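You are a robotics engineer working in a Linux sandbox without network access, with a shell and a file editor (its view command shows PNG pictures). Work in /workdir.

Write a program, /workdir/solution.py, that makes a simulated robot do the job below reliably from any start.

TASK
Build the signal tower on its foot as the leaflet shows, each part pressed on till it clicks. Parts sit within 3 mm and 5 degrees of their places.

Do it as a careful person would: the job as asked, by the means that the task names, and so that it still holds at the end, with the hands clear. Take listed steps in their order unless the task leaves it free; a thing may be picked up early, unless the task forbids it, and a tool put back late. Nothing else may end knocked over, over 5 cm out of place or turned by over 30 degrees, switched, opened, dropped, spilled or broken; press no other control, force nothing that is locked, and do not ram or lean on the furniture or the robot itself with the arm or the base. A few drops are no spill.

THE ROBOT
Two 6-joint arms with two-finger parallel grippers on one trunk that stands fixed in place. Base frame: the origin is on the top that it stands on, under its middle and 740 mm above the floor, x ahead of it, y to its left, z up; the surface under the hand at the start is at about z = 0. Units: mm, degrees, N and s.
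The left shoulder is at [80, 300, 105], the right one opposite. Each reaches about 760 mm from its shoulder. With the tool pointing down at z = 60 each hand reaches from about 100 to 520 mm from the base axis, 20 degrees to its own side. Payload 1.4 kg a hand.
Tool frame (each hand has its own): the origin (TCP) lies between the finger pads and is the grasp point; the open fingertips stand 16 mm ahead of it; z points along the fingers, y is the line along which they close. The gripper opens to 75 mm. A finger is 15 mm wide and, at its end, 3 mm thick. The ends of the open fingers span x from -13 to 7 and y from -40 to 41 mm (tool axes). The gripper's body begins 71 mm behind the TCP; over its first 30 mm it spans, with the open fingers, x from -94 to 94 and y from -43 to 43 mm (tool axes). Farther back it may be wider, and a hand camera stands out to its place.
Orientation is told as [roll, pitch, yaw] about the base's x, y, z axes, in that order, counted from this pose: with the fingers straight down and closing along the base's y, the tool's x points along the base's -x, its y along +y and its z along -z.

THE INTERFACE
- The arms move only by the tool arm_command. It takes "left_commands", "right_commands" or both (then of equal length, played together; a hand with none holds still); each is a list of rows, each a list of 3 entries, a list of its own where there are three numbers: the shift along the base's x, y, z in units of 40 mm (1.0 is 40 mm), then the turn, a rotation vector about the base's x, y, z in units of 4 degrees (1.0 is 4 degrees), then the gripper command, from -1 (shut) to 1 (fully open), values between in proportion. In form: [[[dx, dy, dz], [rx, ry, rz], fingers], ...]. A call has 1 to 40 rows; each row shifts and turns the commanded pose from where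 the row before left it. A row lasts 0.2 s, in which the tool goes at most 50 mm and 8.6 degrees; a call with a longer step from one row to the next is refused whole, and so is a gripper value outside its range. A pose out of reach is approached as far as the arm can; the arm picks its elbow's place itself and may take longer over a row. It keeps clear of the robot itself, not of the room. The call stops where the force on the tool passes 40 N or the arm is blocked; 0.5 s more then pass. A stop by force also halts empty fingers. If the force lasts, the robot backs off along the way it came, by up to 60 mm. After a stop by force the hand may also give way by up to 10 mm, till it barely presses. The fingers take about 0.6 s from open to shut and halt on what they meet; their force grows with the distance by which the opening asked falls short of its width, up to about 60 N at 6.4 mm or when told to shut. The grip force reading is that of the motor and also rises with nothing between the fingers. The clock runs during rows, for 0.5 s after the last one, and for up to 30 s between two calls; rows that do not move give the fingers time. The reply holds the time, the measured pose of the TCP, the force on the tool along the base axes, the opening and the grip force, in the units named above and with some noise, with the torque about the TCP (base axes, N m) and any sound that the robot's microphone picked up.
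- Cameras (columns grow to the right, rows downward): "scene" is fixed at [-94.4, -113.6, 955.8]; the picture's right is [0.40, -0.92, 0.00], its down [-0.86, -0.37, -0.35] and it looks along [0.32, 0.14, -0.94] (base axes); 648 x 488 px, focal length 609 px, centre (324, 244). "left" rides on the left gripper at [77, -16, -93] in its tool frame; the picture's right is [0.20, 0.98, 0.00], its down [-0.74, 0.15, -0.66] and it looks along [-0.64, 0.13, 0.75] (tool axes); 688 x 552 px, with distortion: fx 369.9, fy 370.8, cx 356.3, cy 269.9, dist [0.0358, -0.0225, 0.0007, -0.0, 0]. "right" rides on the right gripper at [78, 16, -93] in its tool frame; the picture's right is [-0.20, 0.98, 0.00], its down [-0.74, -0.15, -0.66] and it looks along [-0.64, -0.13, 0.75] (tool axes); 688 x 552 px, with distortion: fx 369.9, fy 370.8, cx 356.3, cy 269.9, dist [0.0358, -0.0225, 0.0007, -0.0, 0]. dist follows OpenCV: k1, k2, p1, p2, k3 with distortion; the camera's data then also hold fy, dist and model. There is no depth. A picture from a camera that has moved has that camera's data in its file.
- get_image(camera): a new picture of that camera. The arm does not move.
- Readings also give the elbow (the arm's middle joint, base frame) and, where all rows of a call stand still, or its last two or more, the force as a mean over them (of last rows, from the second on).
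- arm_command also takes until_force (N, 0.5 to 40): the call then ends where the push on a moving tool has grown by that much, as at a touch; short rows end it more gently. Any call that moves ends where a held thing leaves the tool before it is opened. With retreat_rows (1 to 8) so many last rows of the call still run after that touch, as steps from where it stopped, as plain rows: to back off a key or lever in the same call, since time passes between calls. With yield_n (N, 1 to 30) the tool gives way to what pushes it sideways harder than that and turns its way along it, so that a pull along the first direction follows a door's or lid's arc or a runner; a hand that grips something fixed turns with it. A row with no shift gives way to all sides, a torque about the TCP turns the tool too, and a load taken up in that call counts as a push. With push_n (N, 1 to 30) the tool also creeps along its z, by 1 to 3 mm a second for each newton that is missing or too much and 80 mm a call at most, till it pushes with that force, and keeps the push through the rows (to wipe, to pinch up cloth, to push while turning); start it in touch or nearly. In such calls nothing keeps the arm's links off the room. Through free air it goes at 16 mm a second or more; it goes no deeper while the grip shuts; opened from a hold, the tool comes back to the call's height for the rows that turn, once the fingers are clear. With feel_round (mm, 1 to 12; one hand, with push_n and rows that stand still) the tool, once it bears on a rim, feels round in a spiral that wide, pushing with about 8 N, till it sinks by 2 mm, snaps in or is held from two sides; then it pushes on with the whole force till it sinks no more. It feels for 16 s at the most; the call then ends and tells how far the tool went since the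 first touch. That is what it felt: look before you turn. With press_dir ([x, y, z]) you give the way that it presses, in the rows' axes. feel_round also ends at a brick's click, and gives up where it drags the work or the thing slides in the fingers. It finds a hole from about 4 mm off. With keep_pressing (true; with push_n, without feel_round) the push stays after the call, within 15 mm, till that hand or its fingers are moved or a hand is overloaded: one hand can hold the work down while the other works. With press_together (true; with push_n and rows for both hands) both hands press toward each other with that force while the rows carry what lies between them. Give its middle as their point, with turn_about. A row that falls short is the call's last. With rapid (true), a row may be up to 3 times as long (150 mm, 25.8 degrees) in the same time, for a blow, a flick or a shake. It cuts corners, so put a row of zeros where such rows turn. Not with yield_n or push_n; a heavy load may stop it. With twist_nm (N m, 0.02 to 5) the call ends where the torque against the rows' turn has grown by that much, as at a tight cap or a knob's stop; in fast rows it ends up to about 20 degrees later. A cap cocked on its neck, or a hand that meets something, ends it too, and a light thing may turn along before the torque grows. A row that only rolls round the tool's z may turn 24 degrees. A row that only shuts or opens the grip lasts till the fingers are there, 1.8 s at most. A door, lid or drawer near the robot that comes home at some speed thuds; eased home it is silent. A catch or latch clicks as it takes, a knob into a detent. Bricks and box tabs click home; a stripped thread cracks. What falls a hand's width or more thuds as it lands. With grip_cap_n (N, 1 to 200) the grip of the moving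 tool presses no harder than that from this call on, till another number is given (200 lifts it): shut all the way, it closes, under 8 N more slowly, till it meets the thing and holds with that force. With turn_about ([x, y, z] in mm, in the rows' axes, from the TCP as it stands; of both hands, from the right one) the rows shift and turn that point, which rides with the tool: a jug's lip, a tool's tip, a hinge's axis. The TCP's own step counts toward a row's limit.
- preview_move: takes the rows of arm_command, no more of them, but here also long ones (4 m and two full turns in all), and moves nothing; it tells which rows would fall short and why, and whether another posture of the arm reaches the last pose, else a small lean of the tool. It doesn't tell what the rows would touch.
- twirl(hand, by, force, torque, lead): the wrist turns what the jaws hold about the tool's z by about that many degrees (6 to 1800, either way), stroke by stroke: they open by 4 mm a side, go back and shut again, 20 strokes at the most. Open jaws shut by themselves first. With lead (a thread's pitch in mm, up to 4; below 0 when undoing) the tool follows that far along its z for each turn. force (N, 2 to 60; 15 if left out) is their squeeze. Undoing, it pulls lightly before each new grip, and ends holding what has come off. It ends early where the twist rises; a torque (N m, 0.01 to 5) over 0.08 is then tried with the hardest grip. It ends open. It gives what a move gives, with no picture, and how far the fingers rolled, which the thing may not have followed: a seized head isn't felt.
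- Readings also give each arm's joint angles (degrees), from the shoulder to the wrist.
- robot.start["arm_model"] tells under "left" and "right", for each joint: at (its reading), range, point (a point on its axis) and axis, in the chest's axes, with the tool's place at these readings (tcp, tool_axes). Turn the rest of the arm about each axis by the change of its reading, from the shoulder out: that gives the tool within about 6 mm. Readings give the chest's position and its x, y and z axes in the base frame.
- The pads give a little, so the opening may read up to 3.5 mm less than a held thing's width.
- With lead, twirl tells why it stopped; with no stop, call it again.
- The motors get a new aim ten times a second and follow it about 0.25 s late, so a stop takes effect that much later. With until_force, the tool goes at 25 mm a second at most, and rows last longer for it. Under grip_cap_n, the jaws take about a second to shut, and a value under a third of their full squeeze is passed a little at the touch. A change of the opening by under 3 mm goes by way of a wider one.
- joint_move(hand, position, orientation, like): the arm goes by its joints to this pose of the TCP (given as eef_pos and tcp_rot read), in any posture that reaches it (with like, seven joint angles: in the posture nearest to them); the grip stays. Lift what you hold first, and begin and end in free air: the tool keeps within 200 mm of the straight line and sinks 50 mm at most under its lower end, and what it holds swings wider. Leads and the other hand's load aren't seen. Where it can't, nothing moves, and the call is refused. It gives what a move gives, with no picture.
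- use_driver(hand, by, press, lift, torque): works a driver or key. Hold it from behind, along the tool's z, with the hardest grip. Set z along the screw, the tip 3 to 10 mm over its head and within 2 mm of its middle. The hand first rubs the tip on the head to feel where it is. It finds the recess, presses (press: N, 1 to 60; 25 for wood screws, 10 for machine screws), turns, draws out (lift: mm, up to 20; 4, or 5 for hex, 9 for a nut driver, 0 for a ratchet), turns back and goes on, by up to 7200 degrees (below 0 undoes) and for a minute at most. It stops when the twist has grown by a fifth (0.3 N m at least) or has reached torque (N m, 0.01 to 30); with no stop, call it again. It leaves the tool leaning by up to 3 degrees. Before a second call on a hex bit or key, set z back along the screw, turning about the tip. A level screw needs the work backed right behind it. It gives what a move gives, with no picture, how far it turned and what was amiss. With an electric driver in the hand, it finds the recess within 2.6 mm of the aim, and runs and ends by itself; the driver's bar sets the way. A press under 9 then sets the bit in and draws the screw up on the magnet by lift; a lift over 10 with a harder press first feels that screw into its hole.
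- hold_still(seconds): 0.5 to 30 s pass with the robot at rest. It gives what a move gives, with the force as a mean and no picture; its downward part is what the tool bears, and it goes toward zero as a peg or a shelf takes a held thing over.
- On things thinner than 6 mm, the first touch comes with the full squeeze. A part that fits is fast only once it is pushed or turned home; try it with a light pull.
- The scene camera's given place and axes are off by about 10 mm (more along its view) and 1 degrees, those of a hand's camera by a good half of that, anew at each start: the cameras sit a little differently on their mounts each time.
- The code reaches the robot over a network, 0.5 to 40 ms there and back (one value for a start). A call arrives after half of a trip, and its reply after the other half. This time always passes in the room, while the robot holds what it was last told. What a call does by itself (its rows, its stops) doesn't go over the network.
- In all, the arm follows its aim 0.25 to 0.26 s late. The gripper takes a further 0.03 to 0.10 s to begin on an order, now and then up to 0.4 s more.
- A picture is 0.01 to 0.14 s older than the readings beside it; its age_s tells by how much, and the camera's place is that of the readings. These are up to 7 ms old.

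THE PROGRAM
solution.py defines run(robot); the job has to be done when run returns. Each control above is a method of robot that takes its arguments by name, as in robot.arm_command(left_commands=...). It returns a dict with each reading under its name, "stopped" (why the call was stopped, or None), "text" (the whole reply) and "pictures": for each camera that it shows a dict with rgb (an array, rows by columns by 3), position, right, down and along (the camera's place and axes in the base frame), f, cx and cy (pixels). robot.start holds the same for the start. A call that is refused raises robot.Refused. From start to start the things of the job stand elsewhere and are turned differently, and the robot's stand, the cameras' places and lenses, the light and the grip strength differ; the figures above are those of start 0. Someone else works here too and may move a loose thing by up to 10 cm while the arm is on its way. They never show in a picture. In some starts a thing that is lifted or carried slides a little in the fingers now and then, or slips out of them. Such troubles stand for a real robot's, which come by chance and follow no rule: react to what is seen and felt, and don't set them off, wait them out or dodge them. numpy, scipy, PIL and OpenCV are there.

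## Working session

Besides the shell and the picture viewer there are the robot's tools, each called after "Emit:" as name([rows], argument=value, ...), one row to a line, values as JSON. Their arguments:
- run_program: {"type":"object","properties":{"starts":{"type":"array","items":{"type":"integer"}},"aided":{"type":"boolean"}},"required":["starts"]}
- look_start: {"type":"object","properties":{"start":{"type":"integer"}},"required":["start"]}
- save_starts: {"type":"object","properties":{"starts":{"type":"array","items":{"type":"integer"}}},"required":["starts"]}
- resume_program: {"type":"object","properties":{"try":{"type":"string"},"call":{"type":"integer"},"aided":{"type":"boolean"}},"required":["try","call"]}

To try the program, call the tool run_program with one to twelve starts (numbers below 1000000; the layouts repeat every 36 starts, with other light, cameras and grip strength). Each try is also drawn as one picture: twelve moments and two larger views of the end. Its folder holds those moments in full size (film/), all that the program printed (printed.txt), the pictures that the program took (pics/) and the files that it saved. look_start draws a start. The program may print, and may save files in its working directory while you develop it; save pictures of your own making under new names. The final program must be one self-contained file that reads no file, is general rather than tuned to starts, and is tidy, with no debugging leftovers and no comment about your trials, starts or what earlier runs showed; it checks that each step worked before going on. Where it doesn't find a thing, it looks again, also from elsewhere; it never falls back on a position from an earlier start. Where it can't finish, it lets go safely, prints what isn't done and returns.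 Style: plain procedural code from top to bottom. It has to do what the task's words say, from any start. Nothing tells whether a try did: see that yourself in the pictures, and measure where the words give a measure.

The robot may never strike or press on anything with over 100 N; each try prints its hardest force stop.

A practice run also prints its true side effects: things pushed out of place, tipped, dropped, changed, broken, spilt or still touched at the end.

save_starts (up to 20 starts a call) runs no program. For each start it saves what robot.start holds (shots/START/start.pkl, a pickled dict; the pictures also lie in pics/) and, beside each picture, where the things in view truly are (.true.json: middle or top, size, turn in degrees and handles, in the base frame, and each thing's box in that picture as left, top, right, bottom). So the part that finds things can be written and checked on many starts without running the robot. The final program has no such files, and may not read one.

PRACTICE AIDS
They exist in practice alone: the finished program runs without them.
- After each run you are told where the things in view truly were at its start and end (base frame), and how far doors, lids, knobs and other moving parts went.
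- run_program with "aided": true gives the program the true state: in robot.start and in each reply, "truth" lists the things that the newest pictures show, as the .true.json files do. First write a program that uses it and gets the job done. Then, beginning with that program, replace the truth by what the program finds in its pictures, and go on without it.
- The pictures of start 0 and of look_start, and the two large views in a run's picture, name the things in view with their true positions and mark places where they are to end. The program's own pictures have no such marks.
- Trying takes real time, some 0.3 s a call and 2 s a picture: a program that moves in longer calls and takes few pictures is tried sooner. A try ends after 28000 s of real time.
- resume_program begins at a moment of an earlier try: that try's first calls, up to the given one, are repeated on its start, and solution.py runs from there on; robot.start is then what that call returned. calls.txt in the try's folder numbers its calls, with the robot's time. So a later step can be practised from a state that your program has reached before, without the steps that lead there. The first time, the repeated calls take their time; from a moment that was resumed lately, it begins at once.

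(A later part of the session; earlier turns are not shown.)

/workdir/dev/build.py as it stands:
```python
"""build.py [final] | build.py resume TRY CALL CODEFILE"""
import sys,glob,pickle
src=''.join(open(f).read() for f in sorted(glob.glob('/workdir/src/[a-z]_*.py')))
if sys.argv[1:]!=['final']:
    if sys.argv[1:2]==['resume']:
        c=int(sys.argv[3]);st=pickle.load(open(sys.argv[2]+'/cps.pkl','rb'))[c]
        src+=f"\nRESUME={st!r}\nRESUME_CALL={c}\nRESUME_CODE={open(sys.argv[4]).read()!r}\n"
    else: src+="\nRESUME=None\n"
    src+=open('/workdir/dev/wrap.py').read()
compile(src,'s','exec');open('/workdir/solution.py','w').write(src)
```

```bash
cd /workdir && python3 dev/build.py final && wc solution.py && sed -n 1,330p solution.py
```

```text
 1457  9705 69798 solution.py
"""Builds the signal tower on its foot, part by part, and presses each part on till it clicks.

Lengths are in mm and angles in degrees, in the robot's base frame. The scene camera finds
the things roughly; each grasp and each joint is then lined up with the hand's own camera.
"""
import re
from contextlib import suppress

import cv2
import numpy as np
from scipy.sparse.csgraph import dijkstra
from scipy.spatial.distance import cdist
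from scipy.spatial.transform import Rotation

# The parts in the leaflet's order.
ORDER = ['black base', 'green lamp', 'green lens', 'yellow lamp', 'yellow lens',
         'red lamp', 'red lens', 'grey buzzer', 'white cap']

# For each kind, about its own axis: how much it adds to the tower, its full height, the height
# at which the fingertips grasp it, its solids (radius, bottom, top) and its edges (radius, height).
KINDS = {
    'foot': dict(rise=26, height=36, solids=[(12.4, 6, 26), (9, 26, 35.2)],
                 rings=[(12.5, 6), (12.3, 25.8), (9, 26), (8.7, 35.2)]),
    'base': dict(rise=24, height=29, grasp=5, solids=[(24.9, 0, 23.6), (20, 24, 27.8), (18.8, 28, 29)],
                 rings=[(24.9, 0), (24.75, 24), (20, 24), (20.1, 27.8), (18.8, 29), (13.2, 29), (6.6, 29)]),
    'lamp': dict(rise=12, height=38, grasp=2, solids=[(24.9, 0, 11.6), (20.1, 12, 15.8), (18.8, 16, 17), (7.9, 17, 37)],
                 rings=[(25, 0), (24.65, 12), (20.1, 12), (20.2, 15.8), (18.8, 17), (8, 17), (7.9, 37), (6.9, 38)]),
    'lens': dict(rise=32, height=37, grasp=8, solids=[(24.8, 0, 31.8), (20, 32, 35.8), (18.8, 36, 37)],
                 rings=[(25.05, -0.2), (25, 32), (20.1, 32), (20.1, 35.9), (18.8, 37), (15.85, 37)]),
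    'buzzer': dict(rise=22, height=27, grasp=4, solids=[(25.1, 0, 21.6), (20, 22, 25.8), (18.8, 26, 27)],
                   rings=[(25, 0), (24.7, 22), (20.1, 22), (20.1, 25.8), (18.8, 27)]),
    'cap': dict(rise=17, height=17, grasp=1.5, solids=[(25.1, 0, 11)], rings=[(25.15, -0.2), (24.95, 11.1)],
                dome=(25, 6.5, 10.5)),
}
RADIUS = 25                                     # of every part
BOARD = (155, 210, 265)                         # a leaflet's slanted face: depth, half width, height
TABLE = ((-110, -560), (540, 560))              # the corners of where things are looked for
SIDE_WALL = 515                                 # the room between the foot and the bench's right wall
NEXT_BOARD = (-50, 580)                         # the nearest that the next bench's leaflet may be: x from ours, and y
LOW_THINGS = 42                                 # nothing that lies on the table is higher

# The robot: its mast as cylinders (x, y, radius, top), an arm's base as a box (half depth, half width, top),
# an arm as balls (joint, share of the way to the next joint, radius), and about how far a degree
# of each joint moves the hand.
MAST = [(0, 0, 48, 95), (-15, 0, 38, 170), (-70, 0, 50, 330)]
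ARM_BASE = (38, 107, 55)
ARM_BALLS = [(1, 0, 40), (1, 0.15, 36), (1, 0.3, 36), (1, 0.45, 36), (1, 0.6, 36), (1, 0.75, 36), (1, 0.9, 52),
             (1, 1, 52), (2, 0.15, 52), (2, 0.35, 36), (2, 0.5, 36), (2, 0.65, 36), (2, 0.8, 36), (2, 1, 46),
             (3, 0.6, 42), (3, 1.2, 42)]
REACH_OF_JOINTS = np.array([6, 6, 5, 4, 3, 1.5])
STIFFNESS_OF_JOINTS = 9000 * np.array([40, 40, 40, 1, 1, 1])        # N mm / rad
HANDS = {'left': -1, 'right': 1}                # the side of the tool's y that its camera is on
JOINTS = [0, 1, 3, 4, 5, 6]                     # the readings that belong to moving joints
OPEN = 75                                       # the full opening of the fingers
PAD = np.array([-1, 0, 17.0])                   # the middle of the fingertips, in the tool frame
TIP = np.array([3, 0, 17.0])                    # their edge that is lowest when they lean
UP = np.array([0, 0, 1.0])
DOWN = np.diag([-1.0, 1, -1])                   # the tool's axes with the fingers straight down

WINDOW = 14                                     # pixels that a shape is shifted each way in a close search
HOVER = 68                                      # the fingertips' height before and after a grasp
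TOWER_LEANS = (10, 20, 25, 30, 35)              # how the fingers may lean at the tower
TABLE_LEANS = (-36, -28, -20, -10, 0) + TOWER_LEANS + (40,)
SIDE_LEAN = -53                                 # for a grip round the standing tower
ROOMY, TIGHT = (3, 7, 15), (-3, 3, 7.5)         # least room (mm), least slack of the joints, step of the heading

S = {}                                          # the robot, its last reply and what is known


# ---------------------------------------------------------------- geometry

def unit(v):
    return v / np.maximum(np.linalg.norm(v, axis=-1, keepdims=True), 1e-9)


def norm(v):
    return np.linalg.norm(v, axis=-1)


def turn(vector):
    return Rotation.from_rotvec(np.asarray(vector, float), degrees=True).as_matrix()


def turn_of(matrix):
    return Rotation.from_matrix(matrix).as_rotvec(degrees=True)


def between(a, b):
    """The shortest turn from direction a to direction b."""
    axis = np.cross(a, b)
    return turn(unit(axis) * np.degrees(np.arctan2(norm(axis), a @ b)))


def attitude(yaw, lean):
    """The tool's axes with the fingers leaning forward from straight down, heading along yaw."""
    return turn(np.multiply.outer(yaw, UP)) @ turn(np.multiply.outer(lean, [0, -1, 0])) @ DOWN


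def way_up(yaw, lean):
    """How the fingertips shift for each mm that they rise: straight up, but also forward if they point far back."""
    slant = np.maximum(-20 - np.asarray(lean), 0) / 30
    return UP + slant[..., None] * turn(np.multiply.outer(yaw, UP))[..., 0]


def tilt_of(R):
    return norm(turn_of(between(R[:, 2], UP)))


def kind_of(name):
    return KINDS[name.split()[-1]]


def grasp_height(name, lean):
    """How far above a part's bottom the middle of the leaning fingertips takes it."""
    return kind_of(name)['grasp'] + 5.5 * np.abs(np.sin(np.radians(lean)))


def seat_height(count):
    """Where the next part sits on a tower of so many parts."""
    return sum(kind_of(name)['rise'] for name in ['foot'] + ORDER[:count])


def tower_height(count):
    last = kind_of((['foot'] + ORDER)[count])
    return seat_height(count) - last['rise'] + last['height']


# ---------------------------------------------------------------- the arms' reach and room

def forward(hand, angles):
    """Joint points, joint axes, TCP and tool axes for rows of joint angles."""
    model = S['model'][hand]
    offset, bend = S['error'][hand]
    R, shift = np.tile(np.eye(3), (len(angles), 1, 1)), np.array(S['reply']['chest position'])
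    points, axes = [], []
    for angle, j in zip(angles.T, JOINTS):
        axis = unit(np.array(model['axis'][j]))
        points.append(R @ model['point'][j] + shift)
        axes.append(R @ axis)
        R = R @ turn(np.outer(angle - model['at'][j], axis))
        shift = points[-1] - R @ model['point'][j]
    points = np.stack(points, 1) + np.outer((0, 0, 0.5, 1, 1, 1), offset)
    return points, np.stack(axes, 1), R @ model['tcp'] + shift + offset, R @ np.transpose(model['tool_axes']) @ bend


def other_hand(hand):
    return 'left' if hand == 'right' else 'right'


def arm_base(hand):
    return np.array(S['model'][hand]['point'][0][:2])


def bearing(hand, p):
    d = np.asarray(p)[..., :2] - arm_base(hand)
    return np.degrees(np.arctan2(d[..., 1], d[..., 0]))


def joint_angles(hand):
    return np.array(S['reply'][hand + '_joint angles'])[JOINTS]


def slack_of(hand, angles):
    """How far each row of joint angles stays from the joints' limits."""
    low, high = np.array(S['model'][hand]['range'])[JOINTS].T
    return np.minimum(angles - low - [0, 0, 33, 0, 15, 0], high - angles).min(1)


def inverse(hand, p, R):
    """Joint angles for rows of poses, and their slack."""
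    angles = np.tile([0, 25, 75, 60, 90, 0.0], (len(p), 1))
    angles[:, 0] = bearing(hand, p) * S['model'][hand]['axis'][0][2]
    for _ in range(16):
        points, axes, p_now, R_now = forward(hand, angles)
        error = np.c_[p - p_now, 3.5 * turn_of(R @ R_now.transpose(0, 2, 1))]
        J = np.concatenate([np.cross(axes, p_now[:, None] - points) * np.pi / 180, 3.5 * axes], 2)
        step = np.linalg.solve(J @ J.transpose(0, 2, 1) + 0.03 * np.eye(6), J @ error[..., None])[..., 0]
        angles += step / np.maximum(np.abs(step).max(1, keepdims=True) / 25, 1)
    return angles, np.where(norm(error) < 1, slack_of(hand, angles), -99)


def hand_balls(hand, gap):
    """Balls (x, y, z, radius) in the tool frame that fill the fingers, the gripper and its camera."""
    balls = [(x, side * (gap + thick) / 2, z, thick / 2)
             for z, far, thick in ((15, -6, 4), (3, -17, 6), (-11, -29, 8), (-22, -38, 12),
                                   (-36, -54, 18), (-52, -72, 25))
             for x in np.linspace(5 - thick / 2, far, 2 - far // 22) for side in (-1, 1)]
    balls += [(x, y, -81, 20) for x in np.linspace(-12, -74, 4) for y in np.linspace(-50, 50, 5)]
    balls += [(-44, 0, z, 36) for z in (-115, -145, -175)]
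    side = HANDS[hand]
    return np.array(balls + [(88, 16 * side, -103, 26), (55, 12 * side, -120, 14), (20, 6 * side, -125, 16)])


def body(hand, angles, gap, load=None):
    """Centres (by rows of joint angles) and radii of the balls that fill an arm, from its shoulder out."""
    points, _, p, R = forward(hand, angles)
    balls = hand_balls(hand, gap) if load is None else np.vstack([hand_balls(hand, gap), load])
    links = [points[:, a] + share * (points[:, a + 1] - points[:, a]) for a, share, _ in ARM_BALLS]
    centres = np.concatenate([np.stack(links, 1), p[:, None] + balls[:, :3] @ R.transpose(0, 2, 1)], 1)
    return centres, np.r_[[radius for _, _, radius in ARM_BALLS], balls[:, 3]]


def to_post(P, x, y, radius, top):
    """The distance of points from an upright cylinder."""
    side, over = np.hypot(P[..., 0] - x, P[..., 1] - y) - radius, P[..., 2] - top
    return np.where((side > 0) & (over > 0), np.hypot(side, over), np.maximum(side, over))


def to_arm_base(P, hand):
    """The distance of points from the box round an arm's base, which the robot keeps its tools out of."""
    beyond = np.abs(P - np.r_[arm_base(hand), 0]) - ARM_BASE
    return norm(np.maximum(beyond, 0)) + np.minimum(beyond.max(-1), 0)


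def to_board(P, board):
    """The distance of points from a leaflet and what is behind it."""
    depth, half, height = BOARD
    Q = (P - [board[0], board[1], 0]) @ turn(board[2] * UP)
    return np.max([Q @ unit(np.array([-height, 0, depth])), np.abs(Q[..., 1]) - half, Q[..., 2] - height], 0)


def clearance(hand, angles, gap, count, other, parts=None, load=None):
    """For rows of joint angles, the least room round the arm, with a tower of count parts standing.

    other holds the other arm's joint angles. Without a list of the parts on the table,
    the whole table counts as covered by low things.
    """
    centres, radii = body(hand, angles, gap, load)
    x, y, _ = S['foot']
    tall = [to_post(centres, *post) for post in MAST + [(x, y, RADIUS, tower_height(count))]]
    tall += [to_board(centres, board) for board in S['boards']]
    tall += [centres[..., 1] - y + SIDE_WALL, S['boards'][0][0] + BOARD[0] - centres[..., 0]]
    gaps = [np.min(tall, 0) - 8]
    if parts is None:
        gaps.append(centres[..., 2] - LOW_THINGS)
    else:
        gaps += [to_post(centres, *p[:2], RADIUS, 38) for p in parts] + [centres[..., 2] + 20 * (radii < 14)]
    room = (np.min(gaps, 0) - radii).min(1)
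    tool, tool_radii = centres[:, len(ARM_BALLS):], radii[len(ARM_BALLS):]
    own = [to_post(tool, *arm_base(side), 48, 90) for side in HANDS]
    own += [to_arm_base(tool - S['error'][hand][0], side) + np.maximum(tool_radii - 12, 0) - margin
            for side, margin in ((hand, 3), (other_hand(hand), 9))]
    own += [norm(tool - centres[:, k, None]) - radius + np.clip(tool_radii - 20, 0, 6)
            for k, radius in enumerate((54, 40, 36, 36, 36, 36))]
    room = np.minimum(room, (np.min(own, 0) - tool_radii).min(1))
    theirs, their_radii = body(other_hand(hand), other[None], OPEN)
    apart = cdist(centres.reshape(-1, 3), theirs[0]) - their_radii
    return np.minimum(room, (apart.min(1).reshape(len(angles), -1) - radii).min(1) - 10)


def stances(hand, place, heights, leans, count, parts, limits):
    """For each lean that can take the fingertips through these heights over a place: (comfort, heading)."""
    least_room, least_slack, step = limits
    swing, lean = (a.ravel() for a in np.meshgrid(np.arange(-135, 136.0, step), leans))
    yaw = bearing(hand, place) + swing
    R = attitude(yaw, lean)
    room, slack = np.full((2, len(R)), 25.0)
    for height in heights:
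        tips = place + heights[0] * UP + (height - heights[0]) * way_up(yaw, lean)
        angles, limit = inverse(hand, tips - R @ PAD, R)
        slack = np.minimum(slack, limit)
        if slack.max() <= least_slack:
            return {}
        room = np.minimum(room, clearance(hand, angles, OPEN, count, S['park'][other_hand(hand)], parts))
    failures = np.zeros(len(R))
    for side, spot, bad_yaw, bad_lean in S['failed']:
        if side == hand and norm((spot - place)[:2]) < 60:
            failures += (np.abs(yaw - bad_yaw) < 20) & (np.abs(lean - bad_lean) < 8)
    stretch = max(norm(place[:2] - arm_base(hand)) - 470, 0)
    comfort = (room + np.minimum(room - 6, 0) + slack / 2 - np.abs(swing) / 10 - np.abs(lean - 20) / 4
               - stretch / 6 - 30 * failures)
    usable = [k for k in np.argsort(comfort) if room[k] > least_room and slack[k] > least_slack and failures[k] < 2]
    return {lean[k]: (comfort[k], yaw[k]) for k in usable}


def give(hand, force):
    """How far the soft arm's aim has to shift and turn for the fingertips to push with a force."""
    points, axes, p, R = (a[0] for a in forward(hand, joint_angles(hand)[None]))
    steps = np.cross(axes, p + R @ TIP - points) @ force / STIFFNESS_OF_JOINTS
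    return steps @ np.cross(axes, p - points), np.degrees(steps @ axes)


def waypoints(hand, ends, count):
    """Joint angles for a route to go through: its ends, ways out of these, and poses strewn round the arm's base."""
    _, _, p, R = forward(hand, ends)
    ways_out = [(x, y, z) for x, y in ((0, 0), (70, 0), (-70, 0), (0, 70), (0, -70)) for z in (12, 60)]
    exits, exit_slack = inverse(hand, (p[:, None] + ways_out).reshape(-1, 3), R.repeat(len(ways_out), 0))
    limits = np.transpose([(-75, 150), (120, 420), (85, 275), (-50, 50), (-20, 35)])
    yaw, far, high, swing, lean = np.random.default_rng(count).uniform(*limits, (count, 5)).T
    R = attitude(HANDS[hand] * yaw + swing, lean)
    tips = np.c_[arm_base(hand) + far[:, None] * turn(np.outer(HANDS[hand] * yaw, UP))[:, :2, 0], high]
    strewn, slack = inverse(hand, tips - R @ PAD, R)
    return np.vstack([ends, exits[exit_slack > 2]]), strewn[slack > 4]


def route(hand, goal, load):
    """Joint angles, in short steps, that lead an arm to a goal with as much room as can be had; or None."""
    other, gap = joint_angles(other_hand(hand)), max(S['reply'][hand + '_finger_gap'], S['grip'][hand])

    def room(angles):
        return clearance(hand, angles, gap, S['built'], other, load=load)

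    ends = np.array([joint_angles(hand), goal])
    room_at_ends = room(ends)
    for margin, count, hop in ((20, 400, 9000), (12, 400, 9000), (4, 400, 9000), (4, 3000, 200), (-3, 3000, 200)):
        near, strewn = waypoints(hand, ends, count)
        nodes = np.vstack([near, strewn[room(strewn) > margin]])
        apart = cdist(nodes * REACH_OF_JOINTS, nodes * REACH_OF_JOINTS)
        cost = 40 + apart + apart ** 2 / hop
        for _ in range(400):
            length, previous = dijkstra(cost, indices=1, return_predecessors=True)
            if np.isinf(length[0]):
                break
            path, node = [ends[:1]], 0
            while node != 1:
                leg = np.linspace(nodes[node], nodes[previous[node]], 2 + int(apart[node, previous[node]] / 15))
                from_ends = cdist(leg * REACH_OF_JOINTS, ends * REACH_OF_JOINTS)
                if (room(leg) < np.minimum(margin, (room_at_ends - 2 + 0.1 * from_ends).min(1))).any():
                    cost[node, previous[node]] = cost[previous[node], node] = np.inf
                    break
                path, node = path + [leg[1:]], previous[node]
            else:
                return np.vstack(path)
    return None
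# ---------------------------------------------------------------- fitting shapes to pictures

def view_of(picture):
    """A picture with its camera, ready for measuring."""
    u, _, vt = np.linalg.svd(np.array([picture['right'], picture['down'], picture['along']], float))
    image = cv2.GaussianBlur(np.log(picture['rgb'].astype(np.float32) + 25), (0, 0), 0.8)
```

Emit:
run_program(starts=[377,379,381,383,385,387,388,389,390,391,392,395])

```text
start 377: the program ran to its end; ended at 400 s after 384 calls; force stops 0; side effects: none; picture: runs/072_start377/film.png
truly, at the start (base frame, mm): black terminal base middle [137.0, -4.0, 15.0], turned 34.0 degrees; green lamp unit middle [210.0, -141.0, 19.0], turned -92.0 degrees; green lens middle [138.0, 137.0, 19.0], turned -54.0 degrees; yellow lamp unit middle [418.0, 241.0, 19.0], turned -117.0 degrees; yellow lens middle [285.0, -292.0, 19.0], turned 0.0 degrees; red lamp unit middle [292.0, 157.0, 19.0], turned -12.0 degrees; red lens middle [353.0, -166.0, 19.0], turned -53.0 degrees; grey buzzer middle [317.0, 79.0, 14.0], turned 14.0 degrees; white top cap middle [405.0, -9.0, 9.0], turned 33.0 degrees; orange finger pin middle [320.0, 485.0, 24.0], turned -90.0 degrees; brass air fitting middle [225.0, 462.0, 20.0], turned -90.0 degrees; orange finger pin middle [320.0, 525.0, 24.0], turned -90.0 degrees; brass air fitting middle [225.0, 508.0, 20.0], turned -90.0 degrees; leaflet middle [584.0, 7.0, 133.0], turned -92.0 degrees; leaflet middle [549.0, 670.0, 133.0], turned -90.0 degrees
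truly, at the end (base frame, mm): black terminal base middle [280.0, -30.0, 41.0], turned -5.0 degrees; green lamp unit middle [280.0, -30.0, 69.0], turned -118.0 degrees; green lens middle [280.0, -30.0, 81.0], turned -110.0 degrees; yellow lamp unit middle [280.0, -30.0, 113.0], turned -138.0 degrees; yellow lens middle [280.0, -30.0, 125.0], turned 64.0 degrees; red lamp unit middle [280.0, -30.0, 158.0], turned -36.0 degrees; red lens middle [280.0, -30.0, 169.0], turned -27.0 degrees; grey buzzer middle [280.0, -30.0, 196.0], turned 29.0 degrees; white top cap middle [280.0, -30.0, 213.0], turned 49.0 degrees; orange finger pin middle [320.0, 405.0, 24.0], turned -90.0 degrees; leaflet middle [549.0, 670.0, 133.0], turned -90.0 degrees; leaflet middle [584.0, 7.0, 133.0], turned -92.0 degrees
the yellow lamp has been moved
the tower is built

start 379: the program ran to its end; ended at 459 s after 410 calls; force stops 0; side effects: none; picture: runs/072_start379/film.png
truly, at the start (base frame, mm): black terminal base middle [245.0, -140.0, 15.0], turned 174.0 degrees; green lamp unit middle [265.0, -312.0, 19.0], turned -115.0 degrees; green lens middle [105.0, 126.0, 19.0], turned -176.0 degrees; yellow lamp unit middle [381.0, 0.0, 19.0], turned -46.0 degrees; yellow lens middle [348.0, 138.0, 19.0], turned -54.0 degrees; red lamp unit middle [371.0, -171.0, 19.0], turned 116.0 degrees; red lens middle [156.0, -208.0, 19.0], turned -22.0 degrees; grey buzzer middle [113.0, -60.0, 14.0], turned 98.0 degrees; white top cap middle [238.0, 167.0, 9.0], turned 78.0 degrees; orange finger pin middle [320.0, 405.0, 24.0], turned -90.0 degrees; brass air fitting middle [225.0, 508.0, 20.0], turned -90.0 degrees; leaflet middle [576.0, 15.0, 133.0],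 turned -95.0 degrees; leaflet middle [549.0, 670.0, 133.0], turned -90.0 degrees
truly, at the end (base frame, mm): black terminal base middle [280.0, -30.0, 41.0], turned -176.0 degrees; green lamp unit middle [280.0, -30.0, 69.0], turned -31.0 degrees; green lens middle [280.0, -30.0, 81.0], turned 136.0 degrees; yellow lamp unit middle [280.0, -30.0, 113.0], turned -54.0 degrees; yellow lens middle [280.0, -30.0, 125.0], turned -79.0 degrees; red lamp unit middle [280.0, -30.0, 158.0], turned 144.0 degrees; red lens middle [280.0, -30.0, 169.0], turned -46.0 degrees; grey buzzer middle [280.0, -30.0, 196.0], turned 26.0 degrees; white top cap middle [280.0, -30.0, 213.0], turned 59.0 degrees; brass air fitting middle [225.0, 462.0, 20.0], turned -90.0 degrees; leaflet middle [549.0, 670.0, 133.0], turned -90.0 degrees; leaflet middle [576.0, 15.0, 133.0], turned -95.0 degrees
the left arm stopped: out of reach
the white cap is not where it was
the tower is built

start 381: the program ran to its end; ended at 440 s after 415 calls; force stops 0; side effects: none; picture: runs/072_start381/film.png
truly, at the start (base frame, mm): black terminal base middle [323.0, -216.0, 15.0], turned 2.0 degrees; green lamp unit middle [182.0, -248.0, 19.0], turned 50.0 degrees; green lens middle [380.0, -83.0, 19.0], turned 129.0 degrees; yellow lamp unit middle [276.0, 290.0, 19.0], turned 67.0 degrees; yellow lens middle [236.0, -103.0, 19.0], turned 175.0 degrees; red lamp unit middle [383.0, 128.0, 19.0], turned 91.0 degrees; red lens middle [88.0, -82.0, 19.0], turned 96.0 degrees; grey buzzer middle [333.0, -333.0, 14.0], turned 138.0 degrees; white top cap middle [192.0, 102.0, 9.0], turned 70.0 degrees; orange finger pin middle [320.0, 405.0, 24.0], turned -90.0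 degrees; orange finger pin middle [320.0, 445.0, 24.0], turned -90.0 degrees; brass air fitting middle [225.0, 508.0, 20.0], turned -90.0 degrees; leaflet middle [549.0, -32.0, 133.0], turned -91.0 degrees; leaflet middle [549.0, 670.0, 133.0], turned -90.0 degrees
truly, at the end (base frame, mm): black terminal base middle [280.0, -30.0, 41.0], turned 17.0 degrees; green lamp unit middle [280.0, -30.0, 69.0], turned 122.0 degrees; green lens middle [280.0, -30.0, 81.0], turned 115.0 degrees; yellow lamp unit middle [280.0, -30.0, 113.0], turned 0.0 degrees; yellow lens middle [280.0, -30.0, 125.0], turned 166.0 degrees; red lamp unit middle [280.0, -30.0, 158.0], turned 64.0 degrees; red lens middle [280.0, -30.0, 169.0], turned 21.0 degrees; grey buzzer middle [280.0, -30.0, 196.0], turned -165.0 degrees; white top cap middle [280.0, -30.0, 213.0], turned 49.0 degrees; orange finger pin middle [320.0, 405.0, 24.0], turned -90.0 degrees; brass air fitting middle [225.0, 462.0, 20.0], turned -90.0 degrees; leaflet middle [549.0, -32.0, 133.0], turned -91.0 degrees; leaflet middle [549.0, 670.0, 133.0], turned -90.0 degrees
the black base is not where it was
the tower is built

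start 383: the program ran to its end; ended at 864 s after 504 calls; force stops 0; side effects: none; picture: runs/072_start383/film.png
truly, at the start (base frame, mm): black terminal base middle [227.0, -53.0, 15.0], turned 82.0 degrees; green lamp unit middle [169.0, -258.0, 19.0], turned 92.0 degrees; green lens middle [278.0, 63.0, 19.0], turned -22.0 degrees; yellow lamp unit middle [99.0, 164.0, 19.0], turned -121.0 degrees; yellow lens middle [297.0, -338.0, 19.0], turned 152.0 degrees; red lamp unit middle [368.0, -28.0, 19.0], turned -78.0 degrees; red lens middle [124.0, -79.0, 19.0], turned 111.0 degrees; grey buzzer middle [294.0, -261.0, 14.0], turned 93.0 degrees; white top cap middle [169.0, -165.0, 9.0], turned 18.0 degrees; orange finger pin middle [320.0, 305.0, 24.0], turned -90.0 degrees; orange finger pin middle [320.0, 345.0, 24.0], turned -90.0 degrees; orange finger pin middle [320.0, 385.0, 24.0], turned -90.0 degrees; orange finger pin middle [320.0, 425.0, 24.0], turned -90.0 degrees; leaflet middle [549.0, 570.0, 133.0], turned -90.0 degrees; leaflet middle [559.0, 0.0, 133.0], turned -91.0 degrees
truly, at the end (base frame, mm): black terminal base middle [304.0, -198.0, 15.0], turned -102.0 degrees; green lamp unit middle [417.0, -292.0, 19.0], turned 102.0 degrees; green lens middle [278.0, 63.0, 19.0], turned -22.0 degrees; yellow lamp unit middle [99.0, 164.0, 19.0], turned -121.0 degrees; yellow lens middle [297.0, -338.0, 19.0], turned 152.0 degrees; red lamp unit middle [368.0, -28.0, 19.0], turned -78.0 degrees; red lens middle [124.0, -79.0, 19.0], turned 111.0 degrees; grey buzzer middle [294.0, -266.0, 14.0], turned 92.0 degrees; white top cap middle [169.0, -165.0, 9.0], turned 18.0 degrees; brass air fitting middle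 [225.0, 362.0, 20.0], turned -90.0 degrees; brass air fitting middle [225.0, 408.0, 20.0], turned -90.0 degrees; orange finger pin middle [320.0, 385.0, 24.0], turned -90.0 degrees; orange finger pin middle [320.0, 345.0, 24.0], turned -90.0 degrees; orange finger pin middle [320.0, 425.0, 24.0], turned -90.0 degrees; orange finger pin middle [320.0, 305.0, 24.0], turned -90.0 degrees; leaflet middle [549.0, 570.0, 133.0], turned -90.0 degrees
something holds the left hand back
the black base has not stayed on the tower
the black base does not show upright anywhere
the black base does not show upright anywhere
the black base does not show upright anywhere
the black base does not show upright anywhere
not done: the black base is not on the tower; the green lamp is not on the tower; the green lens is not on the tower; the yellow lamp is not on the tower; the yellow lens is not on the tower; the red lamp is not on the tower; the red lens is not on the tower; the grey buzzer is not on the tower; the white cap is not on the tower

start 385: the program ran to its end; ended at 442 s after 407 calls; force stops 0; side effects: none; picture: runs/072_start385/film.png
truly, at the start (base frame, mm): black terminal base middle [230.0, 88.0, 15.0], turned 4.0 degrees; green lamp unit middle [193.0, -374.0, 19.0], turned 12.0 degrees; green lens middle [174.0, -210.0, 19.0], turned 14.0 degrees; yellow lamp unit middle [30.0, 104.0, 19.0], turned 64.0 degrees; yellow lens middle [297.0, -279.0, 19.0], turned -82.0 degrees; red lamp unit middle [380.0, -240.0, 19.0], turned 66.0 degrees; red lens middle [334.0, 50.0, 19.0], turned 79.0 degrees; grey buzzer middle [378.0, -407.0, 14.0], turned 70.0 degrees; white top cap middle [372.0, -66.0, 9.0], turned -166.0 degrees;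 orange finger pin middle [320.0, 305.0, 24.0], turned -90.0 degrees; orange finger pin middle [320.0, 345.0, 24.0], turned -90.0 degrees; orange finger pin middle [320.0, 385.0, 24.0], turned -90.0 degrees; orange finger pin middle [320.0, 425.0, 24.0], turned -90.0 degrees; leaflet middle [537.0, -126.0, 133.0], turned -92.0 degrees; leaflet middle [549.0, 570.0, 133.0], turned -90.0 degrees
truly, at the end (base frame, mm): black terminal base middle [280.0, -130.0, 41.0], turned -26.0 degrees; green lamp unit middle [280.0, -130.0, 69.0], turned 122.0 degrees; green lens middle [280.0, -130.0, 81.0], turned 49.0 degrees; yellow lamp unit middle [280.0, -130.0, 113.0], turned 105.0 degrees; yellow lens middle [280.0, -130.0, 125.0], turned -48.0 degrees; red lamp unit middle [280.0, -130.0, 158.0], turned 93.0 degrees; red lens middle [280.0, -130.0, 169.0], turned 64.0 degrees; grey buzzer middle [280.0, -130.0, 196.0], turned 128.0 degrees; white top cap middle [280.0, -130.0, 213.0], turned -91.0 degrees; orange finger pin middle [320.0, 385.0, 24.0], turned -90.0 degrees; orange finger pin middle [320.0, 345.0, 24.0], turned -90.0 degrees; orange finger pin middle [320.0, 305.0, 24.0], turned -90.0 degrees; leaflet middle [537.0, -126.0, 133.0], turned -92.0 degrees; leaflet middle [549.0, 570.0, 133.0], turned -90.0 degrees
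the grey buzzer is not where it was
the tower is built

start 387: the program ran to its end; ended at 433 s after 407 calls; force stops 0; side effects: none; picture: runs/072_start387/film.png
truly, at the start (base frame, mm): black terminal base middle [221.0, 67.0, 15.0], turned -152.0 degrees; green lamp unit middle [374.0, -271.0, 19.0], turned -101.0 degrees; green lens middle [455.0, 257.0, 19.0], turned 60.0 degrees; yellow lamp unit middle [264.0, 172.0, 19.0], turned -44.0 degrees; yellow lens middle [161.0, 184.0, 19.0], turned 25.0 degrees; red lamp unit middle [433.0, -27.0, 19.0], turned 83.0 degrees; red lens middle [261.0, -191.0, 19.0], turned -12.0 degrees; grey buzzer middle [96.0, -140.0, 14.0], turned 163.0 degrees; white top cap middle [195.0, -91.0, 9.0], turned 123.0 degrees; orange finger pin middle [320.0, 405.0, 24.0], turned -90.0 degrees; orange finger pin middle [320.0, 445.0, 24.0], turned -90.0 degrees; leaflet middle [592.0, -35.0, 133.0], turned -91.0 degrees; leaflet middle [549.0, 670.0, 133.0], turned -90.0 degrees
truly, at the end (base frame, mm): black terminal base middle [280.0, -30.0, 41.0], turned -154.0 degrees; green lamp unit middle [280.0, -30.0, 69.0], turned -56.0 degrees; green lens middle [280.0, -30.0, 81.0], turned 10.0 degrees; yellow lamp unit middle [280.0, -30.0, 113.0], turned -67.0 degrees; yellow lens middle [280.0, -30.0, 125.0], turned -53.0 degrees; red lamp unit middle [280.0, -30.0, 158.0], turned 82.0 degrees; red lens middle [280.0, -30.0, 169.0], turned 27.0 degrees; grey buzzer middle [280.0, -30.0, 196.0], turned -153.0 degrees; white top cap middle [280.0, -30.0, 215.0], turned 149.0 degrees; orange finger pin middle [320.0, 405.0, 24.0], turned -90.0 degrees; brass air fitting middle [225.0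, 508.0, 20.0], turned -90.0 degrees; leaflet middle [549.0, 670.0, 133.0], turned -90.0 degrees; leaflet middle [592.0, -35.0, 133.0], turned -91.0 degrees
the yellow lens did not sit right
the tower is built

start 388: the program ran to its end; ended at 388 s after 378 calls; force stops 0; side effects: none; picture: runs/072_start388/film.png
truly, at the start (base frame, mm): black terminal base middle [389.0, 22.0, 15.0], turned -80.0 degrees; green lamp unit middle [295.0, -275.0, 19.0], turned 57.0 degrees; green lens middle [326.0, 151.0, 19.0], turned 179.0 degrees; yellow lamp unit middle [285.0, 231.0, 19.0], turned 69.0 degrees; yellow lens middle [220.0, -43.0, 19.0], turned 73.0 degrees; red lamp unit middle [106.0, 12.0, 19.0], turned 19.0 degrees; red lens middle [385.0, -208.0, 19.0], turned 33.0 degrees; grey buzzer middle [127.0, -95.0, 14.0], turned 116.0 degrees; white top cap middle [252.0, 95.0, 9.0], turned -77.0 degrees; orange finger pin middle [320.0, 305.0, 24.0], turned -90.0 degrees; orange finger pin middle [320.0, 345.0, 24.0], turned -90.0 degrees; orange finger pin middle [320.0, 385.0, 24.0], turned -90.0 degrees; orange finger pin middle [320.0, 425.0, 24.0], turned -90.0 degrees; brass air fitting middle [225.0, 362.0, 20.0], turned -90.0 degrees; brass air fitting middle [225.0, 408.0, 20.0], turned -90.0 degrees; leaflet middle [549.0, 570.0, 133.0], turned -90.0 degrees
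truly, at the end (base frame, mm): black terminal base middle [280.0, -130.0, 41.0], turned -87.0 degrees; green lamp unit middle [280.0, -130.0, 69.0], turned 88.0 degrees; green lens middle [280.0, -130.0, 81.0], turned 177.0 degrees; yellow lamp unit middle [280.0, -130.0, 113.0], turned 8.0 degrees; yellow lens middle [280.0, -130.0, 125.0], turned 77.0 degrees; red lamp unit middle [280.0, -130.0, 158.0], turned -115.0 degrees; red lens middle [280.0, -130.0, 169.0], turned 53.0 degrees; grey buzzer middle [280.0, -130.0, 196.0], turned 51.0 degrees; white top cap middle [280.0, -130.0, 213.0], turned -104.0 degrees; brass air fitting middle [225.0, 362.0, 20.0], turned -90.0 degrees; brass air fitting middle [225.0, 408.0, 20.0], turned -90.0 degrees; orange finger pin middle [320.0, 385.0, 24.0], turned -90.0 degrees; orange finger pin middle [320.0, 345.0, 24.0], turned -90.0 degrees; orange finger pin middle [320.0, 425.0, 24.0], turned -90.0 degrees; orange finger pin middle [320.0, 305.0, 24.0], turned -90.0 degrees; leaflet middle [549.0, 570.0, 133.0], turned -90.0 degrees
the tower is built

start 389: the program ran to its end; ended at 388 s after 368 calls; force stops 0; side effects: none; picture: runs/072_start389/film.png
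truly, at the start (base frame, mm): black terminal base middle [401.0, -77.0, 15.0], turned 64.0 degrees; green lamp unit middle [379.0, 48.0, 19.0], turned 96.0 degrees; green lens middle [178.0, -15.0, 19.0], turned -2.0 degrees; yellow lamp unit middle [414.0, 149.0, 19.0], turned -77.0 degrees; yellow lens middle [331.0, -223.0, 19.0], turned -170.0 degrees; red lamp unit middle [327.0, 222.0, 19.0], turned 171.0 degrees; red lens middle [255.0, -122.0, 19.0], turned 1.0 degrees; grey buzzer middle [249.0, -275.0, 14.0], turned 105.0 degrees; white top cap middle [338.0, 136.0, 9.0], turned 167.0 degrees; orange finger pin middle [320.0, 405.0, 24.0], turned -90.0 degrees; orange finger pin middle [320.0, 445.0, 24.0], turned -90.0 degrees; leaflet middle [573.0, -20.0, 133.0], turned -94.0 degrees; leaflet middle [549.0, 670.0, 133.0], turned -90.0 degrees
truly, at the end (base frame, mm): black terminal base middle [280.0, -30.0, 41.0], turned 82.0 degrees; green lamp unit middle [280.0, -30.0, 69.0], turned 79.0 degrees; green lens middle [280.0, -30.0, 81.0], turned -5.0 degrees; yellow lamp unit middle [280.0, -30.0, 113.0], turned -109.0 degrees; yellow lens middle [280.0, -30.0, 125.0], turned -139.0 degrees; red lamp unit middle [280.0, -30.0, 158.0], turned 148.0 degrees; red lens middle [280.0, -30.0, 169.0], turned -4.0 degrees; grey buzzer middle [280.0, -30.0, 196.0], turned 176.0 degrees; white top cap middle [280.0, -30.0, 213.0], turned 139.0 degrees; orange finger pin middle [320.0, 405.0, 24.0], turned -90.0 degrees; orange finger pin middle [320.0, 445.0, 24.0], turned -90.0 degrees; leaflet middle [549.0, 670.0, 133.0], turned -90.0 degrees; leaflet middle [573.0, -20.0, 133.0], turned -94.0 degrees
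the tower is built

start 390: the program ran to its end; ended at 418 s after 389 calls; force stops 0; side effects: none; picture: runs/072_start390/film.png
truly, at the start (base frame, mm): black terminal base middle [219.0, 56.0, 15.0], turned -103.0 degrees; green lamp unit middle [207.0, -94.0, 19.0], turned 96.0 degrees; green lens middle [204.0, 205.0, 19.0], turned 104.0 degrees; yellow lamp unit middle [345.0, 94.0, 19.0], turned 6.0 degrees; yellow lens middle [272.0, -188.0, 19.0], turned -1.0 degrees; red lamp unit middle [292.0, 188.0, 19.0], turned -63.0 degrees; red lens middle [385.0, -58.0, 19.0], turned 151.0 degrees; grey buzzer middle [285.0, -289.0, 14.0], turned 173.0 degrees; white top cap middle [100.0, -23.0, 9.0], turned 103.0 degrees; orange finger pin middle [320.0, 405.0, 24.0], turned -90.0 degrees; orange finger pin middle [320.0, 445.0, 24.0], turned -90.0 degrees; orange finger pin middle [320.0, 485.0, 24.0], turned -90.0 degrees; brass air fitting middle [225.0, 462.0, 20.0], turned -90.0 degrees; orange finger pin middle [320.0, 525.0, 24.0], turned -90.0 degrees; brass air fitting middle [225.0, 508.0, 20.0], turned -90.0 degrees; leaflet middle [582.0, -7.0, 133.0], turned -91.0 degrees
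truly, at the end (base frame, mm): black terminal base middle [280.0, -30.0, 41.0], turned -104.0 degrees; green lamp unit middle [280.0, -30.0, 69.0], turned 91.0 degrees; green lens middle [280.0, -30.0, 81.0], turned 35.0 degrees; yellow lamp unit middle [280.0, -30.0, 113.0], turned -15.0 degrees; yellow lens middle [280.0, -30.0, 125.0], turned 24.0 degrees; red lamp unit middle [280.0, -30.0, 158.0], turned -94.0 degrees; red lens middle [280.0, -30.0, 169.0], turned 180.0 degrees; grey buzzer middle [280.0, -30.0, 196.0], turned -75.0 degrees; white top cap middle [280.0, -30.0, 213.0], turned -3.0 degrees; orange finger pin middle [320.0, 405.0, 24.0], turned -90.0 degrees; orange finger pin middle [320.0, 445.0, 24.0], turned -90.0 degrees; brass air fitting middle [225.0, 462.0, 20.0], turned -90.0 degrees; orange finger pin middle [320.0, 485.0, 24.0], turned -90.0 degrees; brass air fitting middle [225.0, 508.0, 20.0], turned -90.0 degrees; orange finger pin middle [320.0, 525.0, 24.0], turned -90.0 degrees; leaflet middle [549.0, 670.0, 133.0], turned -90.0 degrees
the grey buzzer is not where it was
the grey buzzer is not where it was
the tower is built

start 391: the program ran to its end; ended at 387 s after 365 calls; force stops 0; side effects: none; picture: runs/072_start391/film.png
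truly, at the start (base frame, mm): black terminal base middle [219.0, 12.0, 15.0], turned 109.0 degrees; green lens middle [121.0, 85.0, 19.0], turned 42.0 degrees; yellow lamp unit middle [178.0, -239.0, 19.0], turned -116.0 degrees; yellow lens middle [378.0, -115.0, 19.0], turned -6.0 degrees; red lamp unit middle [341.0, 125.0, 19.0], turned 73.0 degrees; red lens middle [331.0, 4.0, 19.0], turned -21.0 degrees; grey buzzer middle [331.0, -379.0, 14.0], turned -65.0 degrees; white top cap middle [300.0, 206.0, 9.0], turned -85.0 degrees; orange finger pin middle [320.0, 305.0, 24.0], turned -90.0 degrees; orange finger pin middle [320.0, 345.0, 24.0], turned -90.0 degrees; leaflet middle [543.0, -242.0, 133.0], turned -91.0 degrees; orange finger pin middle [320.0, 385.0, 24.0], turned -90.0 degrees; orange finger pin middle [320.0, 425.0, 24.0], turned -90.0 degrees; brass air fitting middle [225.0, 362.0, 20.0], turned -90.0 degrees; brass air fitting middle [225.0, 408.0, 20.0], turned -90.0 degrees; leaflet middle [549.0, 570.0, 133.0], turned -90.0 degrees
truly, at the end (base frame, mm): black terminal base middle [280.0, -130.0, 41.0], turned 85.0 degrees; green lamp unit middle [280.0, -130.0, 69.0], turned -136.0 degrees; green lens middle [280.0, -130.0, 81.0], turned -16.0 degrees; yellow lamp unit middle [280.0, -130.0, 113.0], turned -63.0 degrees; yellow lens middle [280.0, -130.0, 125.0], turned 62.0 degrees; red lamp unit middle [280.0, -130.0, 158.0], turned 55.0 degrees; red lens middle [280.0, -130.0, 169.0], turned -18.0 degrees; grey buzzer middle [280.0, -130.0, 196.0], turned -13.0 degrees; white top cap middle [280.0, -130.0, 213.0], turned -111.0 degrees; brass air fitting middle [225.0, 362.0, 20.0], turned -90.0 degrees; brass air fitting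 middle [225.0, 408.0, 20.0], turned -90.0 degrees; orange finger pin middle [320.0, 385.0, 24.0], turned -90.0 degrees; orange finger pin middle [320.0, 345.0, 24.0], turned -90.0 degrees; orange finger pin middle [320.0, 425.0, 24.0], turned -90.0 degrees; orange finger pin middle [320.0, 305.0, 24.0], turned -90.0 degrees; leaflet middle [543.0, -242.0, 133.0], turned -91.0 degrees
the tower is built

start 392: the program ran to its end; ended at 393 s after 344 calls; force stops 0; side effects: none; picture: runs/072_start392/film.png
truly, at the start (base frame, mm): black terminal base middle [100.0, -99.0, 15.0], turned -3.0 degrees; green lamp unit middle [353.0, -219.0, 19.0], turned -3.0 degrees; green lens middle [176.0, 190.0, 19.0], turned 137.0 degrees; yellow lamp unit middle [348.0, 188.0, 19.0], turned 13.0 degrees; yellow lens middle [422.0, -46.0, 19.0], turned -95.0 degrees; red lamp unit middle [204.0, 370.0, 19.0], turned -179.0 degrees; red lens middle [241.0, -122.0, 19.0], turned 164.0 degrees; grey buzzer middle [313.0, 62.0, 14.0], turned 82.0 degrees; white top cap middle [191.0, 11.0, 9.0], turned -16.0 degrees; orange finger pin middle [320.0, 405.0, 24.0], turned -90.0 degrees; orange finger pin middle [320.0, 445.0, 24.0], turned -90.0 degrees; orange finger pin middle [320.0, 485.0, 24.0], turned -90.0 degrees; brass air fitting middle [225.0, 462.0, 20.0], turned -90.0 degrees; orange finger pin middle [320.0, 525.0, 24.0], turned -90.0 degrees; brass air fitting middle [225.0, 508.0, 20.0], turned -90.0 degrees; leaflet middle [572.0, 14.0, 133.0], turned -92.0 degrees
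truly, at the end (base frame, mm): black terminal base middle [280.0, -30.0, 41.0], turned 40.0 degrees; green lamp unit middle [280.0, -30.0, 69.0], turned 33.0 degrees; green lens middle [280.0, -30.0, 81.0], turned 80.0 degrees; yellow lamp unit middle [280.0, -30.0, 113.0], turned -20.0 degrees; yellow lens middle [280.0, -30.0, 125.0], turned -147.0 degrees; red lamp unit middle [280.0, -30.0, 158.0], turned 72.0 degrees; red lens middle [280.0, -30.0, 169.0], turned 141.0 degrees; grey buzzer middle [280.0, -30.0, 196.0], turned 114.0 degrees; white top cap middle [280.0, -30.0, 215.0], turned -21.0 degrees; orange finger pin middle [320.0, 405.0, 24.0], turned -90.0 degrees; orange finger pin middle [320.0, 445.0, 24.0], turned -90.0 degrees; brass air fitting middle [225.0, 462.0, 20.0], turned -90.0 degrees; orange finger pin middle [320.0, 485.0, 24.0], turned -90.0 degrees; brass air fitting middle [225.0, 508.0, 20.0], turned -90.0 degrees; orange finger pin middle [320.0, 525.0, 24.0], turned -90.0 degrees; leaflet middle [549.0, 670.0, 133.0], turned -90.0 degrees
the yellow lens is not where it was
the tower is built

start 395: the program ran to its end; ended at 441 s after 408 calls; force stops 0; side effects: none; picture: runs/072_start395/film.png
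truly, at the start (base frame, mm): black terminal base middle [274.0, -48.0, 15.0], turned 143.0 degrees; green lamp unit middle [108.0, -134.0, 19.0], turned 28.0 degrees; green lens middle [94.0, 54.0, 19.0], turned 104.0 degrees; yellow lamp unit middle [173.0, 326.0, 19.0], turned 70.0 degrees; yellow lens middle [185.0, 56.0, 19.0], turned -92.0 degrees; red lamp unit middle [308.0, 320.0, 19.0], turned 8.0 degrees; red lens middle [398.0, -127.0, 19.0], turned -48.0 degrees; grey buzzer middle [227.0, -204.0, 14.0], turned -159.0 degrees; white top cap middle [352.0, 217.0, 9.0], turned -111.0 degrees; leaflet middle [586.0, 90.0, 133.0], turned -90.0 degrees; brass air fitting middle [225.0, 562.0, 20.0], turned -90.0 degrees; orange finger pin middle [320.0, 625.0, 24.0], turned -90.0 degrees; brass air fitting middle [225.0, 608.0, 20.0], turned -90.0 degrees
truly, at the end (base frame, mm): black terminal base middle [280.0, 70.0, 41.0], turned 151.0 degrees; green lamp unit middle [280.0, 70.0, 69.0], turned 95.0 degrees; green lens middle [280.0, 70.0, 81.0], turned -145.0 degrees; yellow lamp unit middle [280.0, 70.0, 113.0], turned 30.0 degrees; yellow lens middle [280.0, 70.0, 125.0], turned -28.0 degrees; red lamp unit middle [280.0, 70.0, 158.0], turned -44.0 degrees; red lens middle [280.0, 70.0, 169.0], turned -1.0 degrees; grey buzzer middle [280.0, 70.0, 196.0], turned -175.0 degrees; white top cap middle [280.0, 70.0, 213.0], turned -141.0 degrees; leaflet middle [586.0, 90.0, 133.0], turned -90.0 degrees
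the tower is built
```

View /workdir/runs/072_start383/film.png

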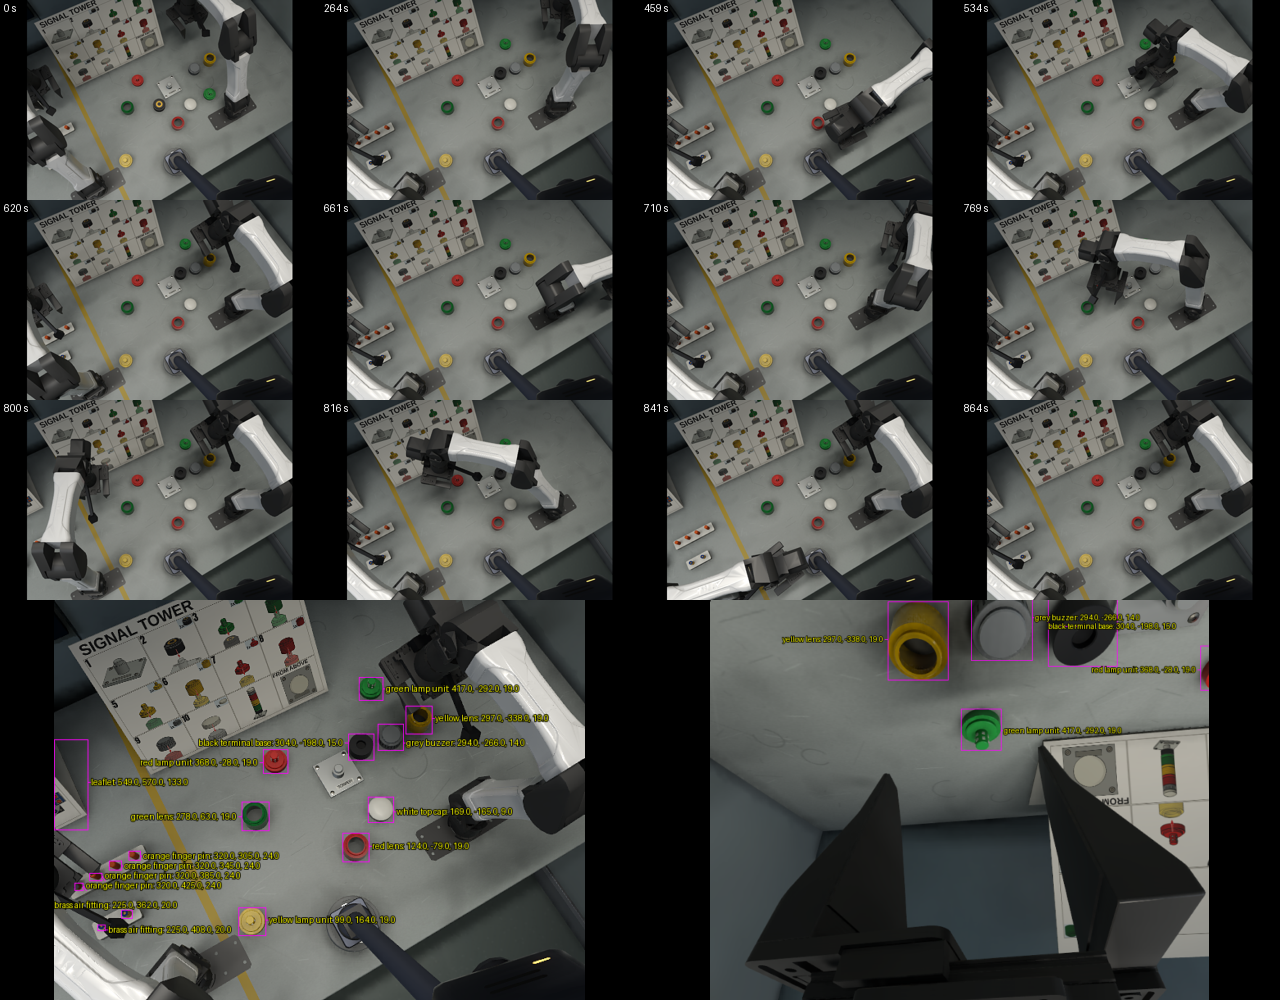

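```bash
cd /workdir && ls runs/072_start383 && ls runs/072_start383/pics | head -150 | tr '\n' ' ' && sed -n 1,110p runs/072_start383/calls.txt | cut -c1-200
```

```text
calls.txt
film
film.png
pics
printed.txt
solution.py
000_left.json 000_left.png 000_right.json 000_right.png 000_scene.json 000_scene.png 001_left.json 001_left.png 002_right.json 002_right.png 003_scene.json 003_scene.png 004_scene.json 004_scene.png 007_scene.json 007_scene.png 009_right.json 009_right.png 013_left.json 013_left.png 014_scene.json 014_scene.png 015_scene.json 015_scene.png 019_right.json 019_right.png 023_right.json 023_right.png 026_right.json 026_right.png 032_right.json 032_right.png 034_right.json 034_right.png 044_right.json 044_right.png 045_scene.json 045_scene.png 049_left.json 049_left.png 051_left.json 051_left.png 053_left.json 053_left.png 058_left.json 058_left.png 060_left.json 060_left.png 063_left.json 063_left.png 065_left.json 065_left.png 067_left.json 067_left.png 076_left.json 076_left.png 085_left.json 085_left.png 094_left.json 094_left.png 102_left.json 102_left.png 105_left.json 105_left.png 107_left.json 107_left.png 111_left.json 111_left.png 113_left.json 113_left.png 120_left.json 120_left.png 124_scene.json 124_scene.png 128_scene.json 128_scene.png 129_right.json 129_right.png 132_scene.json 132_scene.png 133_left.json 133_left.png 136_scene.json 136_scene.png 137_right.json 137_right.png 140_scene.json 140_scene.png 141_left.json 141_left.png 144_scene.json 144_scene.png 145_right.json 145_right.png 147_scene.json 147_scene.png 148_right.json 148_right.png 151_scene.json 151_scene.png 152_left.json 152_left.png 155_scene.json 155_scene.png 156_right.json 156_right.png 160_scene.json 160_scene.png 161_left.json 161_left.png 165_scene.json 165_scene.png 166_right.json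 166_right.png 170_scene.json 170_scene.png 171_left.json 171_left.png 174_scene.json 174_scene.png 175_right.json 175_right.png 177_scene.json 177_scene.png 178_right.json 178_right.png 182_scene.json 182_scene.png 183_left.json 183_left.png 186_scene.json 186_scene.png 187_right.json 187_right.png 190_scene.json 190_scene.png 191_left.json 191_left.png 194_scene.json 194_scene.png 195_right.json 195_right.png 198_scene.json 198_scene.png 199_left.json 199_left.png 202_scene.json 202_scene.png 203_right.json 203_right.png 1 0.1 s get_image
2 0.3 s get_image
3 0.6 s get_image
4 1.8 s get_image
5 4.7 s arm_command
6 6.5 s arm_command
7 6.5 s get_image
8 9.7 s arm_command
9 9.7 s get_image
10 13.5 s arm_command
11 18.3 s arm_command
12 18.3 s get_image
13 19.8 s get_image
14 21.0 s get_image
15 27.7 s arm_command
16 29.5 s arm_command
17 29.5 s get_image
18 31.9 s arm_command
19 32.9 s arm_command
20 32.9 s get_image
21 34.2 s arm_command
22 35.2 s arm_command
23 35.2 s get_image
24 36.0 s arm_command
25 36.7 s arm_command
26 38.0 s arm_command
27 39.6 s arm_command
28 39.6 s get_image
29 42.5 s arm_command
30 42.5 s get_image
31 44.6 s arm_command
32 45.5 s arm_command
33 46.5 s arm_command
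34 47.7 s arm_command
35 48.8 s arm_command
36 50.1 s arm_command
37 51.6 s arm_command
38 51.6 s get_image
39 53.3 s get_image
40 58.0 s arm_command
41 62.2 s arm_command
42 62.2 s get_image
43 65.0 s arm_command
44 65.0 s get_image
45 66.0 s arm_command
46 66.0 s get_image
47 66.9 s arm_command
48 68.4 s arm_command
49 69.9 s arm_command
50 69.9 s get_image
51 71.5 s arm_command
52 71.5 s get_image
53 73.6 s arm_command
54 73.6 s get_image
55 74.6 s arm_command
56 74.6 s get_image
57 75.6 s arm_command
58 75.6 s get_image
59 76.6 s arm_command
60 77.3 s arm_command
61 78.0 s arm_command
62 78.8 s arm_command
63 79.5 s arm_command
64 80.2 s arm_command
65 81.1 s arm_command
66 81.1 s get_image
67 82.1 s arm_command
68 83.0 s arm_command
69 83.7 s arm_command
70 84.4 s arm_command
71 85.1 s arm_command
72 85.8 s arm_command
73 87.0 s arm_command
74 87.0 s get_image
75 88.0 s arm_command
76 88.9 s arm_command
77 89.8 s arm_command
78 90.7 s arm_command
79 91.4 s arm_command
80 92.1 s arm_command
81 93.3 s arm_command
82 93.3 s get_image
83 94.3 s arm_command
84 95.2 s arm_command
85 96.1 s arm_command
86 97.0 s arm_command
87 98.8 s arm_command
88 100.2 s arm_command
89 100.2 s get_image
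90 102.2 s arm_command
91 102.2 s get_image
92 103.2 s arm_command
93 103.2 s get_image
94 104.2 s arm_command
95 105.1 s arm_command
96 105.8 s arm_command
97 105.8 s get_image
98 106.8 s arm_command
99 106.8 s get_image
100 108.2 s arm_command
101 109.3 s arm_command
102 110.4 s arm_command
103 111.7 s arm_command
104 113.2 s arm_command
105 113.2 s get_image
106 116.1 s arm_command
107 117.8 s arm_command
108 117.8 s get_image
109 123.8 s arm_command
110 125.9 s arm_command
```

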